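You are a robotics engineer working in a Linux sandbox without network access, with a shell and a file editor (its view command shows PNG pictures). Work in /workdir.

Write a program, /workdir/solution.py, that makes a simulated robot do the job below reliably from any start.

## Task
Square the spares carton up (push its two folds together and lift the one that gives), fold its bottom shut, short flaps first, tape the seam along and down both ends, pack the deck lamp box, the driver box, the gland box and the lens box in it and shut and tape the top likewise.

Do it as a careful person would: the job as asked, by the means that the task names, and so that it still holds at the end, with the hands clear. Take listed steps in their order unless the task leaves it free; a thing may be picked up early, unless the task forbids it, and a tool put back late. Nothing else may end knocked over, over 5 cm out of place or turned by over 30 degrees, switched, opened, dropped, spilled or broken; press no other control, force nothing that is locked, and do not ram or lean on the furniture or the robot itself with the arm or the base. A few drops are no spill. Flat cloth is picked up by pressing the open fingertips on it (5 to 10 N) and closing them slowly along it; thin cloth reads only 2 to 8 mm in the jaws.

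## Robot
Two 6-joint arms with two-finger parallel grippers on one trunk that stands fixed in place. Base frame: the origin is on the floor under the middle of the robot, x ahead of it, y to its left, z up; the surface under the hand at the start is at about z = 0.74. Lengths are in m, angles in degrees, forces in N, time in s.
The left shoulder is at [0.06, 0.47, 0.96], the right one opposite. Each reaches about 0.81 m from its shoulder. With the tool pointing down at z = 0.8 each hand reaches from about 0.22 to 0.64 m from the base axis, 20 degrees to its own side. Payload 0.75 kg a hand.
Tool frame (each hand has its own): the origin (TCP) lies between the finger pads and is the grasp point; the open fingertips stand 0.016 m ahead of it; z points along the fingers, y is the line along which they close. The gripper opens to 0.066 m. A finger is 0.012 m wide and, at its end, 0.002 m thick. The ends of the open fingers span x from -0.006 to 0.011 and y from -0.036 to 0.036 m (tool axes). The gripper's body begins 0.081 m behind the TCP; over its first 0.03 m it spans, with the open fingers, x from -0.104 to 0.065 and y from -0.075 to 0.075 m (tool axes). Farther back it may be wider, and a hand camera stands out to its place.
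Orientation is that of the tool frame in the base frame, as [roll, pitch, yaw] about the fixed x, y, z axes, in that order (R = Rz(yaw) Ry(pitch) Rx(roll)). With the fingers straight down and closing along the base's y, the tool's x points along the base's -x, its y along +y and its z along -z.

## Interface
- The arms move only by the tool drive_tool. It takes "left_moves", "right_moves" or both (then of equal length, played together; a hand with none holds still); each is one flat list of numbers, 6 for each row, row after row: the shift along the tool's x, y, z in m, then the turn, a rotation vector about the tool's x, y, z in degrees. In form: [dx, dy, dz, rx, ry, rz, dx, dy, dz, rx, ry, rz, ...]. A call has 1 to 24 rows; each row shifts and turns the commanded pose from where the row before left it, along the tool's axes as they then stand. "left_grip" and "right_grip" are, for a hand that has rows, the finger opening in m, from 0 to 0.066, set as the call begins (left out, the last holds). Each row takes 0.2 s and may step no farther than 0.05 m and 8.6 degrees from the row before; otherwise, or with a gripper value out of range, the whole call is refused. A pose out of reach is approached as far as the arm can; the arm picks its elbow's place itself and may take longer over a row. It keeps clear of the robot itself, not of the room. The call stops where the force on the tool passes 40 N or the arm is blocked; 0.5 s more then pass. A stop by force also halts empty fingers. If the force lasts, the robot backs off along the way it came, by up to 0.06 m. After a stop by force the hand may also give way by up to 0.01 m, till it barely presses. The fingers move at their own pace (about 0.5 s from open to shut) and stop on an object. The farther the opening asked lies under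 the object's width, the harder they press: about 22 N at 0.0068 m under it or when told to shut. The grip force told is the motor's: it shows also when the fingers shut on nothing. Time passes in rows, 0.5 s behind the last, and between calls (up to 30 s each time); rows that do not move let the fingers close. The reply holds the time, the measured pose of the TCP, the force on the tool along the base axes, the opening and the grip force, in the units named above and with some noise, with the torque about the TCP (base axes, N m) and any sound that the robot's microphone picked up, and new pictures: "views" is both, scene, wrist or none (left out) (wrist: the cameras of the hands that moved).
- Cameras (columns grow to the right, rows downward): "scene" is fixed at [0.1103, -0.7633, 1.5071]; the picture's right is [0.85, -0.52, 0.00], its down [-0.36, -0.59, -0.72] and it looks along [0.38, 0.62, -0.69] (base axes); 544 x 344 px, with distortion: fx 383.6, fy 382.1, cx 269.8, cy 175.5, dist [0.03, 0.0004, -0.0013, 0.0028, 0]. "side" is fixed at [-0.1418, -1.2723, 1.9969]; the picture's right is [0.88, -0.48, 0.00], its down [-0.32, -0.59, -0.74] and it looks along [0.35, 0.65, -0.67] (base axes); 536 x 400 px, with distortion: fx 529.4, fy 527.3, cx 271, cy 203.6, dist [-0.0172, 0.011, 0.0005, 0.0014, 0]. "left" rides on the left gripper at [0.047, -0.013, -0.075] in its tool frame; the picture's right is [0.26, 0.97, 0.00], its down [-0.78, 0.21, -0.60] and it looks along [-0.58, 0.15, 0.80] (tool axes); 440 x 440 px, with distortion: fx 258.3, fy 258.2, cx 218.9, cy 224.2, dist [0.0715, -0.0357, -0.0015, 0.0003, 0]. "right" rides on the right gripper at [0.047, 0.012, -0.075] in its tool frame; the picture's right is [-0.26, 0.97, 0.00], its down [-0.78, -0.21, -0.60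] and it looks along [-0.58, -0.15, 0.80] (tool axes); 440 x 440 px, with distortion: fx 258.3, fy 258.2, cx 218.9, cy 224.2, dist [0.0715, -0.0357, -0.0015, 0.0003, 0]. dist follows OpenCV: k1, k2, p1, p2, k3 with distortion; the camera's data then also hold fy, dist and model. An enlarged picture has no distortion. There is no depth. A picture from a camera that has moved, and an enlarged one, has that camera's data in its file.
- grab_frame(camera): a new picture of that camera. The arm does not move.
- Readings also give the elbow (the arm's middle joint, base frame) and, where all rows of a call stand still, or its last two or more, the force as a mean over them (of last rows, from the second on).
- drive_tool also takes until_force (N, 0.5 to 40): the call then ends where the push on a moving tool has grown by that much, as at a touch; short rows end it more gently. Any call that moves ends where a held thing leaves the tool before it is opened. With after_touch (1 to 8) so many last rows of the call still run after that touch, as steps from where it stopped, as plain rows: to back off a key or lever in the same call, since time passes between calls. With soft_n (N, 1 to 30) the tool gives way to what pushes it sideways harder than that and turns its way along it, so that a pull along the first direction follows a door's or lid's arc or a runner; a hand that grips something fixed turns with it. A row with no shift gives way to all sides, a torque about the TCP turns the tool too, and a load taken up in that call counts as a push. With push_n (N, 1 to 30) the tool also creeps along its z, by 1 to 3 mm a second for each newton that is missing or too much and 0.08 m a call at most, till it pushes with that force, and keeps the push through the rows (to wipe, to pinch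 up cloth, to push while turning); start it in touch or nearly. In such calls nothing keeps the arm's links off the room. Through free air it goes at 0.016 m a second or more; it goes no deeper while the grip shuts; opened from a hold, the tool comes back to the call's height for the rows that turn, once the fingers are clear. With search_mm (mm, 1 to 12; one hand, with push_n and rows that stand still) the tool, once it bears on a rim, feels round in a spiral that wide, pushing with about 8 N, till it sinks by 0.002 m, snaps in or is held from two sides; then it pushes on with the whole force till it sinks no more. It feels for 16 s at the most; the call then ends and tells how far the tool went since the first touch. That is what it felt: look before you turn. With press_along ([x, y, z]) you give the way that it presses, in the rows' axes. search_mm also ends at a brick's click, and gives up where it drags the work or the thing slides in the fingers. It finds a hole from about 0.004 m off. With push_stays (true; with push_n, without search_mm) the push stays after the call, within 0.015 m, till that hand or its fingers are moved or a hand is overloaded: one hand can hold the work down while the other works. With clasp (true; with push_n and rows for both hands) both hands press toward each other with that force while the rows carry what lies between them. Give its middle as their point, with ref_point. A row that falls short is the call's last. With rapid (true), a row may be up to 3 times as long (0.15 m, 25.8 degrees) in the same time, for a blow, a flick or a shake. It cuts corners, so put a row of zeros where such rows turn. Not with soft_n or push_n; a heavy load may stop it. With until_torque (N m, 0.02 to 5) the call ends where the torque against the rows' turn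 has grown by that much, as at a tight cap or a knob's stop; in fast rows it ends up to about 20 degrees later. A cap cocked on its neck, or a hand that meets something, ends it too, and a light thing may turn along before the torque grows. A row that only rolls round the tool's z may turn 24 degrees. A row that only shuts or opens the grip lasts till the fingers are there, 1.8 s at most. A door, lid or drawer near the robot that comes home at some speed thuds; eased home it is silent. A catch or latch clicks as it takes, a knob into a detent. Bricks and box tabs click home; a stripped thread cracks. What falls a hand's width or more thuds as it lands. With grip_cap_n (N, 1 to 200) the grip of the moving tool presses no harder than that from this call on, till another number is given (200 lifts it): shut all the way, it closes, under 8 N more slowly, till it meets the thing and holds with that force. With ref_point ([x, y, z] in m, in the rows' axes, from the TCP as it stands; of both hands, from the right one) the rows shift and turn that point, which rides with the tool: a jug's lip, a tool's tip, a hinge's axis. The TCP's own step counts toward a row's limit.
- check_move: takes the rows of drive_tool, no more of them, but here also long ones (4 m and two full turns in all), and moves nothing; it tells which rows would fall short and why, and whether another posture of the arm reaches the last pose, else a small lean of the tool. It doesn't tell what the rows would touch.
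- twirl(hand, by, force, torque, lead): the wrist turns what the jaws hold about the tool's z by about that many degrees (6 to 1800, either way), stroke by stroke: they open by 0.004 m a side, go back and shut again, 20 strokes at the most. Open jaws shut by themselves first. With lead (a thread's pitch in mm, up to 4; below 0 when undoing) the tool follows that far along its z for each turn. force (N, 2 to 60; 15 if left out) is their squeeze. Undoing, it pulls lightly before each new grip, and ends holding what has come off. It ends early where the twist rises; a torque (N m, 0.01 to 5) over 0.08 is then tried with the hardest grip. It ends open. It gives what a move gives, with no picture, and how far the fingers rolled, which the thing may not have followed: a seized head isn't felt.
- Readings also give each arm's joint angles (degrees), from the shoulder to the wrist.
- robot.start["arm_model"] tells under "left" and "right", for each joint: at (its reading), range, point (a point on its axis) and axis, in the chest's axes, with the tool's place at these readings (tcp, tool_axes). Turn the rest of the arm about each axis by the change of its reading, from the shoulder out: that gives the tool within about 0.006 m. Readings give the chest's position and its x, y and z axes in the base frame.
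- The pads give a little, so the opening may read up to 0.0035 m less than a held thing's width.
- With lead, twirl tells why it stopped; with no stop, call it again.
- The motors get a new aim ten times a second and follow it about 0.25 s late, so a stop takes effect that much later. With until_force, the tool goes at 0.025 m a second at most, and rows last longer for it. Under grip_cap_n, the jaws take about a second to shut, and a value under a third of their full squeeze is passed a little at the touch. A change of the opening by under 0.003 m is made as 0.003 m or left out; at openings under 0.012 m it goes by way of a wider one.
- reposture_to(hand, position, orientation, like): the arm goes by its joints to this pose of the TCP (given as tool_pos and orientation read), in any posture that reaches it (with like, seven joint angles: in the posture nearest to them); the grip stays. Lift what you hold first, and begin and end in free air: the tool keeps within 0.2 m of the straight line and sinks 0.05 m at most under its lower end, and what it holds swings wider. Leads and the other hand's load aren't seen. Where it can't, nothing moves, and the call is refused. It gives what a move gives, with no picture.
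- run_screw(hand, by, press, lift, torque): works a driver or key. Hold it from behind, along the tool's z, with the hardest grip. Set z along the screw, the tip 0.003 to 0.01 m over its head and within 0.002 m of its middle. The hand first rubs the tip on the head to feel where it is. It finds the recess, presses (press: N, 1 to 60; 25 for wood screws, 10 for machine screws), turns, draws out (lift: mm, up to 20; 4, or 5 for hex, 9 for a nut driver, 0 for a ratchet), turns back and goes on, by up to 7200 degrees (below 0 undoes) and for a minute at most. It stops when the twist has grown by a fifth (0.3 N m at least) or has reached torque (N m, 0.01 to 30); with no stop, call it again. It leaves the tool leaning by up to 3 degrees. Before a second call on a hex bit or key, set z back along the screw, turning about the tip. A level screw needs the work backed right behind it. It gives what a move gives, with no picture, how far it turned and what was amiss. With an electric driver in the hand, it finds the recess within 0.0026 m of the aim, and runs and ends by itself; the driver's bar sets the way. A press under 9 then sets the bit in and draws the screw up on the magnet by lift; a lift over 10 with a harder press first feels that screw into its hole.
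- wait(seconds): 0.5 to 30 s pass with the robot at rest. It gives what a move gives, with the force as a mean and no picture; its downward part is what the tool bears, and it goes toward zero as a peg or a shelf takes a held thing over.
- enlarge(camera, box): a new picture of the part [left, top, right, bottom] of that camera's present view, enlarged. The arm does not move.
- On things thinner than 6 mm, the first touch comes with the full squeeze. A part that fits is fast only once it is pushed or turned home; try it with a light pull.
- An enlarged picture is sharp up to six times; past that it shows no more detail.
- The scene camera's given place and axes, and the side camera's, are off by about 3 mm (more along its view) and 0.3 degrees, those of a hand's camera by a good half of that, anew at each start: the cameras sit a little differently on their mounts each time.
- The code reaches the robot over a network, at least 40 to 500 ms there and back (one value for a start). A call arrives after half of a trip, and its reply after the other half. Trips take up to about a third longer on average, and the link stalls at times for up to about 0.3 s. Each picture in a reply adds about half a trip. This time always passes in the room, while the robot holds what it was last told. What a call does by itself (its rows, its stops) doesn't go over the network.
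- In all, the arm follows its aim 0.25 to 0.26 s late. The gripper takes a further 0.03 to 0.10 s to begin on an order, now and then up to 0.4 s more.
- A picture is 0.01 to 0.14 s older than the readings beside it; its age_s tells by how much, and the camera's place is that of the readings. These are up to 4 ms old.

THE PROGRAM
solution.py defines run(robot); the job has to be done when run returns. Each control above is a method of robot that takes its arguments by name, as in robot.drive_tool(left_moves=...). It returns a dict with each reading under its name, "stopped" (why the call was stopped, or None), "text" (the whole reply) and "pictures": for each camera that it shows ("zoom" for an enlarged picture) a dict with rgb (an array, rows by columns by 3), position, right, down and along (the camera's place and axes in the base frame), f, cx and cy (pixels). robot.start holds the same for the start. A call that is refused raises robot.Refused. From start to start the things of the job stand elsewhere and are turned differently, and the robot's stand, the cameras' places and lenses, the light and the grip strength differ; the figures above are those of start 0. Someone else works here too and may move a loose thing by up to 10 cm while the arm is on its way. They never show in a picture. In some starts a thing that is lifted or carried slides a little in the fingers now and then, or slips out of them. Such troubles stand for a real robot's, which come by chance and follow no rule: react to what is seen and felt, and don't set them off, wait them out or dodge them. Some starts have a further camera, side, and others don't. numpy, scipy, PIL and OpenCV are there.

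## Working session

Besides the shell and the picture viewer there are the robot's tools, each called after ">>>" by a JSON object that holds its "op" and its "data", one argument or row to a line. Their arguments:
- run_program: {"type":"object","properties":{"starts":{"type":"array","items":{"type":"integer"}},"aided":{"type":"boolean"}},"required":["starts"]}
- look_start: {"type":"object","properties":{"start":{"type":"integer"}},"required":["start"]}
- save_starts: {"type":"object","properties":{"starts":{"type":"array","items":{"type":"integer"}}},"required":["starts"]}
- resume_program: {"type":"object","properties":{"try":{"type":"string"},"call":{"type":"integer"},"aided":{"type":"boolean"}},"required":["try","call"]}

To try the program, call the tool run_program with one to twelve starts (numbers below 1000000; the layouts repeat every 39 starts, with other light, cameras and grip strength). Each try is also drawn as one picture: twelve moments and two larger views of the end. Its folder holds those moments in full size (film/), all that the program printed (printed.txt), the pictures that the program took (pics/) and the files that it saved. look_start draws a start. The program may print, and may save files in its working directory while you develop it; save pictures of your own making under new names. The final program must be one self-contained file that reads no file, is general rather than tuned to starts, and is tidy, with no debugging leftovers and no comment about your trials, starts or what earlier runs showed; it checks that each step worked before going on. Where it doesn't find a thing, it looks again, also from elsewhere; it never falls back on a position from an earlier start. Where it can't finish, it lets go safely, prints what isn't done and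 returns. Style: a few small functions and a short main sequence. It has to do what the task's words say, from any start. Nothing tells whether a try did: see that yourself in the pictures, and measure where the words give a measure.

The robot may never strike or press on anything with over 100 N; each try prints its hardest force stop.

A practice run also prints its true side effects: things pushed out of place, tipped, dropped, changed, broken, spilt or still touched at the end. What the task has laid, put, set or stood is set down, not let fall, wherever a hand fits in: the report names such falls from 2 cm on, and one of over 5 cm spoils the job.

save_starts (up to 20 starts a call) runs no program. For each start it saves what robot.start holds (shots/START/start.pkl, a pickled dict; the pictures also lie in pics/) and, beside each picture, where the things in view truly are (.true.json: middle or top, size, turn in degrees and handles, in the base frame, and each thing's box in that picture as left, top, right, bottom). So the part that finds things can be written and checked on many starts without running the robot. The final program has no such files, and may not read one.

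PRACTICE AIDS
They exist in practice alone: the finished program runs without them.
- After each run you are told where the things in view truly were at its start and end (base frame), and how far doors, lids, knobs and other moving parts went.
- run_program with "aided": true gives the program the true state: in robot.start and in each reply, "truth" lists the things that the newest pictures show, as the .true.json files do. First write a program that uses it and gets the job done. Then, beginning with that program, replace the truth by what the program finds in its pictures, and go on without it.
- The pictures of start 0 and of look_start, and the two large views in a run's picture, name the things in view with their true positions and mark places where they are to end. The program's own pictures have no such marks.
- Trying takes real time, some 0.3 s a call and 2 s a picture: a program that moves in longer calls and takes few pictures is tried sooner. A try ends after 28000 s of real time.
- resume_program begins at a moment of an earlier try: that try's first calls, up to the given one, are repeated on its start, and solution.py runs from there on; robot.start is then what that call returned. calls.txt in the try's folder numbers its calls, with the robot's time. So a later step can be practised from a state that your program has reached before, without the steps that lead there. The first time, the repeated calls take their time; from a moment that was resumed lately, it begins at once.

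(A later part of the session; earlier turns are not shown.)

```bash
cd /workdir; cat dev/steps.py
```

```text
# ------------------------------------------------------------------- steps

def for_both(path_of):
    return {hand: path_of(hand) for hand in HANDS}


def part(paths, start, end=None):
    return {hand: path[start:end] for hand, path in paths.items()}


def first_reached(hand, paths):
    """The first of the paths that the arm follows with room to spare, else the one that comes nearest to that."""
    return max(paths, key=lambda path: min(0, best_posture(hand, path)[0] - 4,
                                           *[1000 * (REACH - stretch(hand, pose)) - 8 for pose in path]))


def hover(grasp):
    return moved(grasp, 0.03 * Z - 0.08 * grasp[1][:, 2])


def close_in(rig, hand, place, spot, grasps_at, lift):
    """Put the open fingers round a thing, after a look from just above; gives the grasp."""
    grasps = grasps_at(place)
    for _ in range(3):
        if not grasps:
            break
        aimed = grasps[0]
        rig.travel(**{hand: [hover(aimed), up(aimed, 0.05), aimed, up(aimed, lift)]})
        open_fingers(rig, hand)
        place = spot(rig.look(hand), place)
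        grasps = [] if place is None else grasps_at(place)
        for grasp in grasps:
            if steps_between(aimed, grasp, 0.02, 15) == 1:
                rig.move(**{hand: [up(grasp, 0.05), grasp]}, step=0.025)
                rig.settle(**{hand: grasp})
                return grasp
    raise Failed("a thing is no longer where it was seen")


def drag_flat(rig, flat, place):
    """Press on the flat carton and slide it to the place; to turn it too, both hands have to reach it."""
    def path(hand, along, across):
        count = int(max(norm((flat.place - place) / (0.04, 0.04, 7)), 1)) + 2
        return [tips(c.at(along, across, 0.01), aim(c.az - 90 + 62 * MIRROR[hand], 74))
                for c in (flat.toward(place, share) for share in np.linspace(0, 1, count))]

    options = [{hand: path(hand, along, across) for hand, along in points.items()} for points in (
        {"left": 0.05, "right": -0.17}, {"right": -0.06}) for across in (0, 0.04, -0.04, 0.08)]
    paths = next((paths for paths in options if all(within_reach(hand, [up(path[0], 0.1), *path])
                                                    for hand, path in paths.items())), options[4])
    if "left" not in paths:
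        rig.go_home("left")
    rig.travel(**{hand: [up(path[0], 0.1), *path] for hand, path in paths.items()})
    rig.move(**{hand: up(path[0], 0.03) for hand, path in paths.items()})
    rig.bear(**paths)
    rig.shift(**dict.fromkeys(paths, 0.1 * Z))


def fold_hook(flat, angle, ahead, down, lean=28):
    """Right fingertip at the flat carton's free fold, once that is lifted by the angle."""
    across = np.clip(0.318 - flat.at(-0.262, 0, 0)[0], -0.02, 0.035)
    point = flat.at(ahead - 0.112 - 0.15 * cos(angle), across, 0.15 * sin(angle) + 0.002 - down)
    axes = spin(-flat.along * lean) @ aim(flat.az, 88, -45)
    return tips(point + 0.033 * axes[:, 1] * np.sign(axes[:, 1] @ flat.along) + 0.006 * axes[:, 0], axes)


def square_up(rig, flat):
    """The left hand backs one fold; the right pushes the other toward it, lifts it and bends it past square."""
    def backing(el, back=0.0, height=0.0):
        return tips(flat.at(0.111 + back, 0, height), aim(flat.az + 180, el))

    opened = 90 + flat.shear
    low = {"left": backing(72, 0.024), "right": fold_hook(flat, opened, -0.021, 0.002)}
    rig.travel(left=[up(low["left"], 0.1), low["left"]],
               right=[up(low["right"], 0.1), low["right"], fold_hook(flat, 90, 0, 0, 12), fold_hook(flat, 135, 0, 0, 12)])
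    rig.move(**for_both(lambda hand: up(low[hand], 0.03)))
    rig.bear(**for_both(lambda hand: [low[hand]]))
    left, right = (rig.at(hand)[0][2] - low[hand][0][2] + 0.001 for hand in HANDS)

    def hooks(*rows):
        return [up(fold_hook(flat, max(angle, opened), *row), right) for angle, *row in rows]

    rig.move(left=up(low["left"], left), right=up(low["right"], right))
    rig.move(left=backing(72, 0, left), step=0.01, right=hooks(
        (0, 0, 0.002), *[(angle, ahead, 0.002) for angle, ahead in (
            (0, 0.018), (7, 0.018), (15, 0.015), (20, 0.013), (30, 0.01), (40, 0.008), (50, 0.007))]))
    rig.move(left=[backing(el, 0, left + 0.001 * i) for i, el in enumerate((62, 54, 48, 45), 1)], step=0.01,
             right=hooks((60, 0.006, 0.002, 24), (70, 0.005, 0.005, 18), (80, 0.004, 0.01, 12), (88, 0.002, 0.016, 12)))
    rig.move(left=[moved(rig.goal("left"), out * flat.along + rise * Z) for out, rise in ((0.03, 0.01), (0.13, 0.15))])
    rig.move(right=hooks(*[(angle, 0.002, 0.016, 12) for angle in (100, 110, 120, 130, 135)]), step=0.01, rest=15)
    rig.move(right=hooks(*[(angle, 0, 0.008, 12) for angle in (125, 115, 105, 95)],
                         (85, 0, -0.01, 12), (80, 0, -0.06, 12)), step=0.01)


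# For each stance, across and upward: where the hands clasp, and how far the carton reaches from its middle.
CLASP_POINT = ((0, 0.09), (0, 0.128), (-0.02, 0.09))
EXTENT = (((-0.127, 0.127), (-0.077, 0.077)), ((-0.077, 0.077), (-0.127, 0.053)), ((-0.127, 0.053), (-0.077, 0.077)))


def tumble(rig, carton, place):
    """Clasp the end walls, lift the carton, roll it forward by a quarter turn and set it down at the place."""
    offset = vec(*CLASP_POINT[carton.stance]) - (0, MIDDLE_HEIGHT[carton.stance])
    corners = list(itertools.product(*EXTENT[carton.stance]))

    def pose(hand, share, gap, lift=0.0, steeper=0):
        c, angle = carton.toward(place, share), 90 * share
        roll = np.array([[cos(angle), sin(angle)], [-sin(angle), cos(angle)]])
        across, height = roll @ offset - (0, min(roll[1] @ corner for corner in corners))
        axes = aim(c.az + 180, 12) if hand == "left" else spin(c.along * (angle - 55)) @ aim(c.az, 12 + steeper)
        return tips(c.at(END[hand] * gap / 2, across, height + lift), axes)

    paths = for_both(lambda hand: [
        pose(hand, 0, 0.4, 0.12, 13), pose(hand, 0, 0.28, 0.015), pose(hand, 0, 0.24), pose(hand, 0, 0.211),
        *[pose(hand, share, 0.211, 0.025) for share in np.linspace(0, 1, 7)],
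        pose(hand, 1, 0.211), pose(hand, 1, 0.29), pose(hand, 1, 0.4, 0.12, 13)])
    rig.travel(**paths)
    rig.move(**part(paths, 1, 3), grips={"left": 0, "right": OPEN})
    rig.move(**part(paths, 3, 4), step=0.007)
    rig.move(**part(paths, 4, 11), step=0.02, turn=5)
    rig.move(**part(paths, 11, 13), step=0.01)
    rig.move(**part(paths, 13))


def slide(rig, carton, place):
    """Pinch both upright short flaps and slide the carton to the place."""
    def path(hand, lean):
        way = [tips(c.at(END[hand] * 0.121, 0, c.rim + 0.044), spin(-c.across * END[hand] * lean) @ aim(c.az - 90, 90))
               for c in (carton.toward(place, share) for share in np.linspace(0, 1, 5))]
        return [up(way[0], 0.07), *way, up(way[-1], 0.07)]

    paths = for_both(lambda hand: first_reached(hand, [path(hand, lean) for lean in (12, 18, 24)]))
    rig.travel(**paths)
    rig.move(**part(paths, 1, 2), grips=for_both(lambda hand: OPEN), step=0.02)
    rig.grip(left=0, right=0)
    rig.move(**part(paths, 2, 6), step=0.015, turn=4)
    rig.grip(left=OPEN, right=OPEN)
    rig.move(**part(paths, 6))


def slide_by_corners(rig, carton, place):
    """Set the open fingers astride two opposite corners and slide the carton to the place."""
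    def pose(hand, share, gap=0.0, lift=0.0):
        c, end = carton.toward(place, share), END[hand]
        corner = c.at(end * 0.1145, end * 0.0775, c.rim - 0.045 + lift)
        return tips(corner + end * (gap * heading(c.az - 45) - OPEN / 2 * heading(c.az - 60)), aim(c.az + 60 + 90 * end, 41))

    paths = for_both(lambda hand: [pose(hand, 0, 0.03, 0.14), pose(hand, 0, 0.025),
                                   *[pose(hand, share) for share in np.linspace(0, 1, 5)],
                                   pose(hand, 1, 0.025), pose(hand, 1, 0.03, 0.14)])
    rig.travel(**paths)
    rig.move(**part(paths, 1, 2), grips=for_both(lambda hand: OPEN), step=0.025)
    rig.move(**part(paths, 2, 8), step=0.008, turn=3)
    rig.move(**part(paths, 8))


def on_flap(hinge, inward, angle, radius, off):
    """A point off the outside of a flap that is folded inward by the angle."""
    return hinge + radius * (Z * cos(angle) + inward * sin(angle)) + off * (Z * sin(angle) - inward * cos(angle))


def fold_short_flaps(rig, carton):
    """Bend both short flaps well past flat, so that they stay down when they spring back."""
    def pose(hand, angle, el, radius=0.042, off=0.005):
        inward = -END[hand] * carton.along
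        return tips(on_flap(carton.at(END[hand] * 0.112, 0, carton.rim - 0.004), inward, angle, radius, off),
                    aim(azimuth(inward), el, 55))

    def path(hand, steepest):
        rows = ((0, 50, 0.055, 0.03), (0, 50, 0.055), (25, 50, 0.052), (50, 55, 0.048), (75, 62, 0.045), (100, 68),
                (120, 74), (135, 82), (148, 88), (110, 74), (85, 70), (80, 58, 0.042, 0.125))
        return [up(pose(hand, 0, 50, 0.055, 0.035), 0.06),
                *[pose(hand, angle, min(el, steepest), *point) for angle, el, *point in rows]]

    paths = for_both(lambda hand: first_reached(hand, [path(hand, steepest) for steepest in (88, 83, 78, 73)]))
    rig.travel(**paths)
    rig.move(**part(paths, 1, 2), grips=for_both(lambda hand: 0))
    rig.move(**part(paths, 2, 8), step=0.01, turn=4)
    rig.push_along(**part(paths, 8, 10))
    rig.call("wait", seconds=10)
    rig.move(**part(paths, 10, 12), step=0.012, turn=4)
    rig.move(**part(paths, 12))
    return True


def fold_long_flap(rig, carton, hand):
    """Fold the long flap on the hand's side flat; it springs back half way. Tells whether it was felt there.
    The other hand backs the carton under the rim; an empty one, lest it tip, low on its flap while that stands."""
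    def pose(hand, radius, angle, off=0.007):
        hinge = carton.at(0, END[hand] * 0.076, carton.rim)
        return tips(on_flap(hinge, -END[hand] * carton.across, angle, radius, off),
                    aim(carton.az + 150 + angle / 9, 33 + angle / 8, 90) if hand == "left" else aim(carton.az - 35, 55, 90))

    other, angles = HANDS[hand == "left"], dict(zip(HANDS, carton.flaps[2:]))
    radius, backing = (0.055, 0.032) if angles[other] < 12 and carton.stance == BOTTOM_UP else (0.046, -0.011)
    first = max(angles[hand] - 12, 0)
    push, back = partial(pose, hand, radius), partial(pose, other, backing, 0)
    paths = {hand: [up(push(first, 0.03), 0.06 * cos(first)), push(first, 0.022),
                    *map(push, np.linspace(first, 96, 9)), push(70), push(45), up(push(30, 0.027), 0.06)],
             other: [up(back(0.03), 0.08), back(0.022), *[back()] * 11, up(back(0.03), 0.08)]}
    rig.travel(**paths)
    rig.move(**part(paths, 1, 2), grips=for_both(lambda hand: 0))
    rig.push_along(**part(paths, 2, 11))
    rig.call("wait", seconds=8)
    borne = rig.strain(hand).max() > 0.7
    rig.move(**part(paths, 11, 13), step=0.012)
    rig.move(**part(paths, 13))
    return borne


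# ---------------------------------------------------------------- tape gun

GUN_MIDDLE, GUN_MASS, GUN_SQUEEZE, GUN_SAG = vec(0.02, 0, 0), 0.43, 24, 0.012
WALL, LEG = 0.126, 0.046


class Roller:
    """The roller of the held tape gun. Its rows give its place along the seam, its height over the top,
    and how the handle leans ahead and aside."""

    def __init__(self, rig, carton, grasp):
        self.rig, self.carton, self.grasp, self.row = rig, carton, grasp, vec(-0.17, 0.035, -40, 0)

    def pose(self, row):
        c, (along, height, lean, aside) = self.carton, row
        axes = spin(c.along * aside) @ spin(-c.across * lean) @ np.column_stack([-Z, -c.along, -c.across])
        point = c.at(along, GUN_SAG * max(sin(lean), 0), c.rim + 0.002 + height)
        return point + axes @ (self.grasp[0] - ROLLER), axes @ self.grasp[1]

    def path(self, *rows):
        return [self.pose(row) for a, b in zip((self.row, *rows), rows)
                for row in np.linspace(a, b, int(abs(b[2] - a[2]) / 8) + 2)[1:]]

    def go(self, *rows, step=0.008):
        """Follow the rows; tells whether tape was heard to come off the roll."""
        self.rig.heard = ""
        self.rig.move(right=self.path(*rows), step=step, turn=4.5)
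        self.row = vec(*rows[-1])
        return "rip" in self.rig.heard

    def nudge(self, along=0.0, height=0.0):
        return self.go(self.row + (along, height, 0, 0))

    def point(self):
        (point, axes), (at, turn) = self.rig.at("right"), self.grasp
        return point + axes @ turn.T @ (ROLLER - at)

    def place(self):
        """Where the roller is by the readings: along the seam, and over the top."""
        way = self.point() - self.carton.at(0, 0, self.carton.rim + 0.002)
        return way @ self.carton.along, way[2]

    def centre(self):
        """Tilt the gun till the left camera shows the roller in line with the seam."""
        for _ in range(4):
            self.go(self.row)
            off, (at, turn) = off_seam(self.rig.look("left"), self.carton, self.point()), self.grasp
            if abs(off) < 0.005:
                return
            self.grasp = at, spin(-Y * np.degrees(off / (ROLLER - at)[0])) @ turn
        raise Failed("the roller couldn't be lined up with the seam")


def on_gun(place):
    return vec(*place[:2], GUN_HEIGHT) + spin(Z * place[2]) @ GUN_GRASP[0], spin(Z * place[2]) @ GUN_GRASP[1]


def lifted(grasp):
    """High over the grasp, and no farther out than the arm reaches there."""
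    out = (grasp[0] - SHOULDER["right"]) * (1, 1, 0)
    return moved(grasp, 0.3 * Z - unit(out) * max(norm(out) - 0.43, 0))


def take_gun(rig, place, homes):
    """Pick the gun up by its handle; it is to go back to where it was first taken from."""
    grasp = close_in(rig, "right", place, spot_gun, lambda place: [on_gun(place)], 0.15)
    homes.append(grasp)
    rig.grip(right=0, squeeze=GUN_SQUEEZE)
    if not 0.019 < rig.width("right") < 0.027:
        raise Failed("the fingers missed the tape gun's handle")
    arm = rig.arms["right"]
    arm.load, arm.taken_from = (GUN_MASS, GUN_GRASP[1].T @ (GUN_MIDDLE - GUN_GRASP[0])), homes[0]
    rig.move(right=up(grasp, 0.15), step=0.015)
    rig.move(right=lifted(grasp), step=0.025)


def laying_way(nose, az, length, roll, on_edge):
    """Poses that put a hanging gun down, nose first: on a side if it stood on edge, else turned over."""
    rows = (((25, 25), (38, 38), (52, 52), (65, 65)) if on_edge
            else ((18, 50), (30, 50), (42, 50), (52, 50), (66, 35), (78, 15), (90, 0)))
    way = [(nose + length * (Z * cos(angle) - heading(az) * sin(angle)) + 0.027 * sin(angle) * Z,
            spin(heading(az - 90) * lean) @ aim(az + 180, 90, roll)) for angle, lean in rows]
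    return [up(way[0], 0.06), *way]


def fetching_way(middle, axes, home):
    """Poses that grasp a fallen gun by its handle's end, lift it till it hangs, and lay it down at home."""
    ahead, on_edge = azimuth(axes[:, 0]), abs(axes[2, 2]) < 0.7
    nose = vec(*home[0][:2], TABLE) + 0.195 * home[1] @ GUN_GRASP[1][0]
    for aside, el, back, turn, roll, twist in itertools.product(
            (0, 20, -20), (90, 108, 70, 55), (0.03, 0.005), (0, 30), (0, 180), (90, -90) if on_edge else [0]):
        point = middle - back * axes[:, 0] - 0.015 * Z
        grasp = tips(vec(*point[:2], max(point[2], TABLE + 0.006)), spin(heading(ahead) * aside) @ aim(ahead, el, roll))
        way = [up(grasp, 0.12), grasp, up(grasp, 0.1), (vec(*lifted(grasp)[0][:2], TABLE + 0.33), aim(ahead, 90, roll)),
               *laying_way(nose, azimuth(nose - home[0]) + turn, 0.242 + back, roll + twist, on_edge)]
        if within_reach("right", way):
            return way
    raise Failed("the fallen tape gun is out of reach")


def fetch_gun(rig, home):
    way = fetching_way(*find_handle(rig), home)
    rig.travel(right=way)
    rig.move(right=way[1], step=0.02)
    rig.settle(right=way[1])
    rig.grip(right=0, squeeze=GUN_SQUEEZE)
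    for poses, share in ((way[2:3], 0.5), (way[3:6], 1), (way[6:], 0.5)):
        if not 0.018 < rig.width("right") < 0.042:
            raise Failed("the tape gun's handle isn't in the fingers")
        rig.arms["right"].load = (share * GUN_MASS, vec(0, 0, 0))
        with suppress(Failed):
            rig.move(right=poses, step=0.015, turn=5)
    rig.release("right")
    rig.move(right=moved(way[-1], 0.05 * Z - 0.06 * way[-1][1][:, 2]), step=0.02)


def carrying(azimuth, pitch=10):
    """Joint angles that hold the right hand high, its jaws pointing upward by the pitch."""
    return vec(azimuth, -25, 125, 0, -10 - pitch, 0)


def right_the_gun(rig, carton):
    """Point the jaws upward till the drooping gun has sunk square to them, and bring it to the carton."""
    roller, pitch = Roller(rig, carton, GUN_GRASP), 58
    for _ in range(3):
        rig.swing("right", carrying(0, pitch))
        rig.call("wait", seconds=1.5)
        rig.reposture("right", *roller.path(roller.row, (-WALL, -LEG, -65, 6), (0, 0, 0, 0), (WALL, 0, 78, 15)))
        roller.grasp = see_held_gun(rig, carton)
        droop = np.degrees(np.arcsin(roller.grasp[1][0, 2]))
        if droop < 4:
            return roller
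        pitch = min(pitch + droop + 5, 88)
    raise Failed("the tape gun sits askew in the hand")


def return_gun(rig):
    """Lay the gun back, a little short of its place: it droops, and slides ahead as it settles."""
    pose, q = rig.arms["right"].taken_from, rig.arms["right"].q
    pose = moved(pose, -0.008 * pose[1] @ GUN_GRASP[1][0])
    if q[4] < 0:
        way = [*np.linspace(q, carrying(q[0] * 0.75), 12), *np.linspace(carrying(q[0] * 0.75), carrying(0), 8)]
        rig.move(right=[forward("right", each) for each in way], step=0.03)
    rig.reposture("right", lifted(pose), up(pose, 0.16), pose)
    rig.move(right=up(pose, 0.16), step=0.03)
    with suppress(Failed):
        rig.move(right=up(pose, 0.002), step=0.01)
        rig.arms["right"].load = NO_LOAD
        rig.move(right=pose)
    rig.release("right")
    rig.move(right=up(pose, 0.15))


def hold_flaps(rig, carton):
    """Press both long flaps flat with the open left fingers, either side of the gap between them."""
    across = FLAP / 2 * (sin(carton.flaps[3]) - sin(carton.flaps[2]))
    path = [tips(carton.at(0.01, share * across, carton.rim + height), aim(carton.az + 180, 45))
            for share, height in ((1, 0.1), (1, 0.065), (1, 0.035), (0, -0.03))]
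    rig.travel(left=path)
    rig.move(left=path[1], grips={"left": OPEN})
    rig.settle(left=path[1])
    rig.move(left=path[2:], step=0.008)
    if not 0.026 < rig.at("left")[0][2] - path[-1][0][2] < 0.046:
        raise Failed("the flaps don't lie flat")


def hold_aside(rig, carton):
    """Move the left hand's hold off the seam, out of the roller's way."""
    points = [carton.at(along, across, carton.rim + height)
              for along, across, height in ((0.07, 0.07, 0.04), (0.04, 0.058, 0.02), (0.04, 0.058, -0.03))]
    path = first_reached("left", [[tips(point, aim(carton.az + turn, 38)) for point in points] for turn in range(118, 136, 3)])
    rig.move(left=[up(rig.goal("left"), 0.07), *path[:2]], grips={"left": 0})
    rig.move(left=path[2], step=0.01)


def tape_first_end(roller):
    """Push the roller against the near end till the tape takes, roll it up the wall and onto the top."""
    lean = -62 if roller.carton.stance == UPRIGHT else -70
    roller.go((-WALL - 0.02, -LEG, lean, 6), step=0.02)
    stuck = any(roller.nudge(push) for push in (0.019, *[0.003] * 9))
    along, onto = roller.row[0] + 0.003, np.clip(roller.place()[0] + WALL, 0, 0.012) - 0.102
    if not (roller.go((along, -LEG, lean, 6), (along + 0.001, -0.025, -70, 6), (along + 0.002, 0, -70, 6),
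                      (-0.112, 0.022, -65, 0), (-0.11, 0.022, 0, 0), (onto, 0.02, 0, 0)) or stuck):
        raise Failed("the tape didn't take")


def tape_along(roller, to):
    """Bear down on the roller and run it along the seam; should it sink, it has dropped off the edge."""
    for _ in range(8):
        along, height = roller.row[0], roller.place()[1]
        missing = 0.013 - (height - roller.row[1])
        if height < -0.016:
            roller.go((along, 0.02, 0, 0), (along + 0.012, 0.02, 0, 0))
        elif missing > 0.002:
            roller.nudge(height=-min(missing, 0.013))
        else:
            roller.go((to, roller.row[1], 0, 0))
            return
    raise Failed("the roller didn't meet the top")


def tape_second_end(rig, roller):
    """Push the roller against the far end: the gun turns in the jaws, so that it runs down the wall. Then cut."""
    shut = rig.width("right")
    roller.go((0.1, 0.011, 10, 0), (0.108, 0.011, 65, 0), (0.13, 0.005, 78, 8), (0.136, -0.013, 78, 15), (0.106, -0.013, 78, 15))
    while roller.row[0] > 0.07 and rig.width("right") < shut + 0.0034:
        roller.nudge(-0.006)
    roller.grasp, roller.row = (roller.grasp[0], spin(Z * 15) @ roller.grasp[1]), vec(WALL + 0.01, -LEG, 60, 15)
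    roller.go((0.16, -0.035, 55, 5), (0.2, -0.035, 35, -5), (0.25, -0.03, 15, -5), (0.19, 0.03, 5, 0), step=0.012)


def lay_tape(rig, carton):
    roller = right_the_gun(rig, carton)
    hold_flaps(rig, carton)
    roller.centre()
    tape_first_end(roller)
    roller.centre()
    tape_along(roller, -0.05)
    hold_aside(rig, carton)
    tape_along(roller, 0.03)
    tape_along(roller, 0.098)
    tape_second_end(rig, roller)
    return_gun(rig)
    rig.shift(left=0.1 * Z + 0.06 * carton.along)


# ------------------------------------------------------------------- boxes

PACKING_EL, FLOOR, EASY_SPOT = 65, 0.008, vec(0.42, 0.15)
# In the carton: each box's place along and across, and how far along it first pushes the one before it.
PACKING = {"deck lamp box": (0.027, -0.038, 0), "driver box": (-0.031, 0.024, 0),
           "gland box": (0.029, 0.031, -0.064), "lens box": (-0.028, 0.022, 0)}


def box_grasps(name, place, els=(90, 80, 70, 60, 50), ahead=0.0, height=0.012):
    """The grasps across the box that the left arm reaches, the best first."""
    options = []
    for el, turn in itertools.product(els, range(0, 360, 90 if name == "deck lamp box" else 180)):
        az = place[2] + turn
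        grasp = tips(vec(*place[:2], TABLE + height) + ahead * heading(az), aim(az, el))
        if within_reach("left", [hover(grasp), up(grasp, 0.05), grasp]):
            options.append((abs(wrap(az - azimuth(grasp[0] - SHOULDER["left"]))) / 20 - el, grasp))
    return [grasp for _, grasp in sorted(options, key=lambda o: o[0])]


def packing_grasps(name, place):
    """The grasps for packing; none where the hand would come too near the carton."""
    els = [PACKING_EL] if place[1] > PARKING_Y - 0.05 else []
    return box_grasps(name, place, els, 0.036 - abs(PACKING[name][1]), BOXES[name][2] - 0.011)


def surely_reached(grasps_at, name, place):
    """Whether the box can be grasped, even if a closer look shows it a little elsewhere."""
    out = azimuth(place - SHOULDER["left"])
    return all(grasps_at(name, place + 0.018 * heading(out + turn)) for turn in (0, 90, 180, 270))


def take_box(rig, name, place, grasps_at, lift):
    grasp = close_in(rig, "left", place, partial(spot_box, name), partial(grasps_at, name), lift)
    rig.grip(left=0)
    if not -0.005 < rig.width("left") - BOXES[name][1] < 0.004:
        raise Failed(f"the fingers missed the {name}")
    rig.arms["left"].taken_from = grasp
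    rig.move(left=up(grasp, lift))
    return grasp


def set_box_down(rig, pose):
    rig.travel(left=[up(pose, 0.08), pose])
    rig.move(left=[up(pose, 0.015), up(pose, 0.001)], step=0.015)
    rig.release("left")
    rig.move(left=up(pose, 0.1))


def drag_box(rig, name, place):
    """Press on a box that the left hand can't get round, and slide it toward a spot where it can."""
    way = vec(*(EASY_SPOT - place[:2]), 0)
    start = vec(*place[:2], TABLE + BOXES[name][2]) - 0.005 * unit(way)
    points = [start + share * way * min(1, 0.14 / norm(way)) for share in (0, 0.5, 1)]
    for el, hand, inward in itertools.product((70, 60, 50, 44, 38), HANDS, (False, True)):
        path = [tips(point, aim(190 if inward else azimuth(point - SHOULDER[hand]), el)) for point in points]
        path = [up(path[0], 0.08), up(path[0], 0.012), *[up(pose, -0.009) for pose in path], up(path[-1], 0.09)]
        if within_reach(hand, path):
            rig.travel(**{hand: path})
            rig.move(**{hand: path[1:5]}, step=0.012, grips={hand: 0.018})
            rig.move(**{hand: path[5]})
            return rig.go_home("right")
    raise Failed(f"the {name} is out of reach")


def park(rig, name, boxes, places):
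    """Stand the box out of the carton's way, by the left arm; gives its new place."""
    if not surely_reached(box_grasps, name, boxes[name]):
        return drag_box(rig, name, boxes[name])
    grasp = take_box(rig, name, boxes[name], box_grasps, 0.08)
    x = max(places.parking, key=lambda x: min([0.08] + [norm((x, PARKING_Y) - place[:2])
                                                        for other, place in boxes.items() if other != name]))
    el = np.degrees(np.arcsin(min(-grasp[1][2, 2], 1)))
    set_box_down(rig, tips(vec(x, PARKING_Y, TABLE + 0.012), aim(-90, el)))
    return vec(x, PARKING_Y, 90)


def pack(rig, name, place, carton):
    """Set the box down in the carton, clear of where the short flaps will be bent in."""
    along, across, push = PACKING[name]
    side, height = np.sign(across), max(FLOOR + BOXES[name][2] - 0.011, 0.028)

    def pose(lift, shift=0.0):
        return tips(carton.at(along + shift, side * 0.036, height + lift), aim(carton.az - 90 * side, PACKING_EL))

    way = [pose(0.19), pose(0.03), pose(0.011), pose(0.011, push), pose(0.011), pose(0.002)]
    take_box(rig, name, place, packing_grasps, 0.2)
    rig.travel(left=way)
    rig.move(left=way[1], step=0.025)
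    rig.move(left=way[2:], step=0.01)
    if rig.at("left")[0][2] > way[-1][0][2] + 0.009:
        raise Failed(f"the {name} doesn't go down in the carton")
    rig.release("left", BOXES[name][1] + 0.008)
    rig.move(left=pose(0.18), step=0.025)
    return True
```

```bash
cd /workdir; cat dev/job.py dev/main.py dev/things.py
```

```text
# ----------------------------------------------------------------- the job

def draw_back(rig):
    """Loosen the empty hands, and take both back and up."""
    for hand in HANDS:
        if not rig.holds(hand):
            rig.release(hand, min(rig.width(hand) + 0.012, OPEN))
    for hand in HANDS:
        point, axes = rig.at(hand)
        with suppress(Failed):
            if point[2] < 1.05:
                back = (point - 0.03 * axes[:, 2], axes)
                rig.move(**{hand: [back, up(back, 0.15)]}, step=0.02)


def clear_hands(rig):
    """Draw the hands back, and put what they still hold where it was taken from."""
    for _ in range(3):
        draw_back(rig)
        with suppress(Failed):
            if rig.holds("left"):
                set_box_down(rig, rig.arms["left"].taken_from)
            if rig.holds("right"):
                return_gun(rig)
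            return
    raise Failed("what a hand holds couldn't be put back")


def tried(rig, step, *arguments):
    """What the step gives; None, and the hands clear, if it broke off."""
    try:
        return step(rig, *arguments)
    except Failed as trouble:
        print(f"Broke off: {trouble}.")
        clear_hands(rig)
        return None


def park_boxes(rig, places):
    """Clear the table's middle; the boxes are looked for anew after any trouble, and at the end."""
    for _ in range(10):
        boxes = find_boxes(rig, BOXES)
        waiting = [name for name in boxes if boxes[name][1] < PARKING_Y - 0.035]
        if not waiting:
            return
        for name in sorted(waiting, key=lambda name: (not surely_reached(box_grasps, name, boxes[name]), -boxes[name][1])):
            boxes[name] = tried(rig, park, name, boxes, places)
            if boxes[name] is None:
                break
    raise Failed("the boxes couldn't be put aside")


def open_up(rig, flat, place):
    carton = flat
    for _ in range(8):
        if carton.shear < -75:
            carton = flat = see_flat(rig, flat)
            if not flat.near(place, (0.014, 0.025, 7)):
                tried(rig, drag_flat, flat, place)
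                flat = Carton(LYING, *place, -90)
                continue
        tried(rig, square_up, carton)
        carton = see_carton(rig, *[Carton(LYING, *carton.place, shear) for shear in (0, -40, -70, -86)])
        if abs(carton.shear) < 12:
            return carton
    raise Failed("the carton couldn't be squared up")


def turn_over(rig, carton, *places):
    """Give the carton a quarter turn for each place."""
    first = carton.stance
    for _ in range(len(places) + 3):
        place = places[carton.stance - first]
        tried(rig, tumble, carton, place)
        carton = see_carton(rig, Carton(carton.stance + 1, *place), carton)
        if carton.stance == first + len(places):
            return carton
    raise Failed("the carton couldn't be turned over")


def bring(rig, carton, place, slack=1):
    """Slide the carton to the place; each try aims off by what the last one missed."""
    goal, close = place, vec(0.012, 0.02, 3)
    for tries in range(6):
        if carton.near(place, (slack + tries / 6) * close):
            return carton
        tried(rig, slide if max(carton.flaps[:2]) < 20 else slide_by_corners, carton, goal)
        carton = see_carton(rig, Carton(carton.stance, *goal, 0, *carton.flaps), carton)
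        goal = place + np.clip(goal - carton.place, -1.5 * close, 1.5 * close)
    raise Failed("the carton couldn't be slid into place")


def fold_shut(rig, carton, place):
    """Fold the short flaps, then the long ones, till those lean in far enough for one hand to hold them both."""
    for tries in range(8):
        *short, far, near = carton.flaps
        if min(far, near) > 42 - tries:
            return bring(rig, carton, place, 1.6)
        carton = bring(rig, carton, place, 2 if max(short) > 20 else 1)
        if min(short) < 65 and max(far, near) < 20:
            angles = (88, 0) if tried(rig, fold_short_flaps, carton) else (40, 0)
            expected = [carton.folded(angle, far, near) for angle in angles]
        elif near <= 42 - tries:
            angles = (50, near) if tried(rig, fold_long_flap, carton, "right") else (near, 25, 50)
            expected = [carton.folded(88, far, angle) for angle in angles]
        else:
            angles = (50, far) if tried(rig, fold_long_flap, carton, "left") else (far, 25, 50)
            expected = [carton.folded(88, angle, near) for angle in angles]
        carton = see_carton(rig, *expected)
    raise Failed("the flaps couldn't be folded shut")


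def hold_gun(rig, homes):
    """Take the gun up; one that has fallen badly is first fetched home and turned onto its side plate."""
    misses = 0
    for _ in range(10):
        place = find_gun(rig)
        if homes and (place is None or misses > 1):
            tried(rig, fetch_gun, homes[0])
            misses = 0
        elif place is not None:
            tried(rig, take_gun, place, homes)
            misses += 1
        if rig.holds("right"):
            return
    raise Failed("the tape gun couldn't be picked up")


def tidy_gun(rig, homes):
    """See that the gun lies where it was found."""
    for _ in range(4):
        place = find_gun(rig)
        if place is not None and steps_between(on_gun(place), homes[0], 0.022, 13) == 1:
            return
        hold_gun(rig, homes)
        tried(rig, return_gun)
    raise Failed("the tape gun couldn't be put back")


def tape(rig, carton, place):
    homes = []
    for _ in range(5):
        hold_gun(rig, homes)
        tried(rig, lay_tape, carton)
        tidy_gun(rig, homes)
        carton = see_carton(rig, carton.folded(88, 90, 90), carton.folded(88, 48, 48))
        if is_taped(rig, carton):
            return carton
        carton = fold_shut(rig, carton, place)
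    raise Failed("the seam couldn't be taped")


def pack_box(rig, name, waiting, carton, places):
    """Pack a box, if it is found on the table. One that lies badly for that is first stood by the left arm,
    and one that was missed twice is drawn clear of its neighbours, with the carton out of the way."""
    misses = 0
    for _ in range(9):
        rig.go_home("right")
        place = find_boxes(rig, [name], carton).get(name)
        if place is None:
            break
        ready = misses < 2 and surely_reached(packing_grasps, name, place)
        carton = bring(rig, carton, *((places.packing, 1.3) if ready else (places.taping, 2)))
        rig.go_home("right")
        if ready:
            packed, carton = tried(rig, pack, name, place, carton), see_carton(rig, carton)
            if packed:
                break
        elif misses < 2:
            tried(rig, park, name, {name: place} | find_boxes(rig, waiting, carton), places)
        else:
            tried(rig, drag_box, name, place)
        misses = misses + 1 if ready else 0
    return carton


def pack_boxes(rig, carton, places):
    missing = list(BOXES)
    for _ in range(3):
        for i, name in enumerate(missing):
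            carton = pack_box(rig, name, missing[i:], carton, places)
        rig.go_home("right")
        inside = boxes_inside(rig, carton)
        missing = [name for name in BOXES if name not in inside]
        if not missing:
            return carton
    raise Failed(f"the {' and the '.join(missing)} couldn't be packed")


PARTS = ("squaring the carton up", "shutting its bottom", "taping its bottom", "packing the boxes",
         "shutting its top", "taping its top")


def job(rig):
    """The whole job; yields after each of its parts."""
    flat = Carton(LYING, *calibrate(rig) + (0, 0, 90), -90)
    places = Places(find_table_edge(rig))
    park_boxes(rig, places)
    yield (carton := open_up(rig, flat, places.squaring))
    carton = turn_over(rig, carton, places.bottom_up)
    yield (carton := fold_shut(rig, carton, places.taping))
    yield (carton := tape(rig, carton, places.taping))
    carton = turn_over(rig, carton, places.on_side, places.upright)
    yield (carton := pack_boxes(rig, bring(rig, carton, places.packing), places))
    yield (carton := fold_shut(rig, carton, places.taping))
    yield tape(rig, carton, places.taping)


def run(robot):
    rig, done = Rig(robot), 0
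    try:
        for done, _ in enumerate(job(rig), 1):
            print(f"Done: {PARTS[done - 1]}.")
    except (Failed, robot.Refused) as trouble:
        print(f"Gave up: {trouble}. Not done: {', '.join(PARTS[done:])}.")
        with suppress(Failed, robot.Refused):
            clear_hands(rig)


# ------------------------------------------------------------------ things

LYING, BOTTOM_UP, ON_SIDE, UPRIGHT = range(4)
MIDDLE_HEIGHT = (0.077, 0.127, 0.077, 0.053)
BOXES = {"deck lamp box": vec(0.052, 0.052, 0.042), "driver box": vec(0.075, 0.046, 0.03),
         "gland box": vec(0.066, 0.05, 0.032), "lens box": vec(0.088, 0.044, 0.026)}
GUN_HEIGHT, ROLLER, GUN_GRASP = TABLE + 0.029, vec(0.1415, -0.05, 0), tips(vec(-0.042, -0.018, -0.023), aim(0, 95, 180))
END = {"left": 1, "right": -1}
PARKING_Y = 0.285


class Places:
    """Where the work is done: x, y and the carton's heading; farther out where the table's edge is."""

    def __init__(self, edge):
        out = max(edge - 0.18, 0) / 2
        self.squaring, self.bottom_up, self.on_side, self.upright, self.packing = out * X + (
            (0.33, -0.03, 90), (0.335, -0.05, 90), (0.355, -0.06, 95), (0.335, -0.04, 95), (0.335, 0.035, 100))
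        self.taping = vec(0.315, -0.146, 113) + out * vec(1, 0.38, 165)
        self.parking = np.arange(max(edge + 0.045, 0.285), 0.605, 0.002)


class Carton:
    """Where the carton is, and how many quarter turns it has made about its long side."""

    def __init__(self, stance, x, y, az, shear=0.0, *flaps):
        self.stance, self.place, self.az, self.shear, self.flaps = stance, vec(x, y, az), az, shear, flaps or (0, 0, 0, 0)
        self.along, self.across = heading(az), heading(az - 90)
        self.rim = MIDDLE_HEIGHT[stance] + 0.05

    def at(self, along, across, height):
        return vec(*self.place[:2], TABLE + height) + along * self.along + across * self.across

    def near(self, place, tolerance):
        return norm((self.place - place) / tolerance) < 1

    def folded(self, short, far, near):
        return Carton(self.stance, *self.place, 0, short, short, far, near)

    def model(self):
        across, rise = (self.along * sin(self.shear) + axis * cos(self.shear) for axis in (self.across, Z))
        if self.stance in (LYING, ON_SIDE):
            width = 0.254 if self.stance == LYING else 0.179
            return block(self.at(0, width / 2 - 0.127, 0) + 0.0775 * rise,
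                         np.column_stack([self.along, self.across, rise]), (0.229, width, 0.155))
        hinges = [(end * 0.113 * self.along, 0.074 * across) for end in (1, -1)]
        hinges += [(end * 0.077 * across, 0.112 * self.along) for end in (1, -1)]
        flaps = [panel(self.at(0, 0, self.rim) + out - half, 2 * half, FLAP * (Z * cos(angle) - unit(out) * sin(angle)))
                 for (out, half), angle in zip(hinges, self.flaps)]
        body = block(self.at(0, 0, self.rim / 2 + 0.001), np.column_stack([self.along, across, Z]), (0.229, 0.155, self.rim + 0.002))
        return np.concatenate([body, flaps])

    def toward(self, place, share):
        return Carton(self.stance, *(self.place + share * (vec(*place) - self.place)))


def gun_model(middle, axes):
    roll = drum(middle + axes @ vec(0.034, 0.0095, 0), axes, 0.053, 0.05)
    handle = block(middle + axes @ vec(-0.089, -0.018, 0), axes, (0.129, 0.022, 0.034))
    tape = panel(middle + axes @ vec(0.074, 0.044, -0.024), axes @ vec(0.072, -0.082, 0), axes @ vec(0, 0, 0.048))
    return np.concatenate([roll, handle, [tape]])
```

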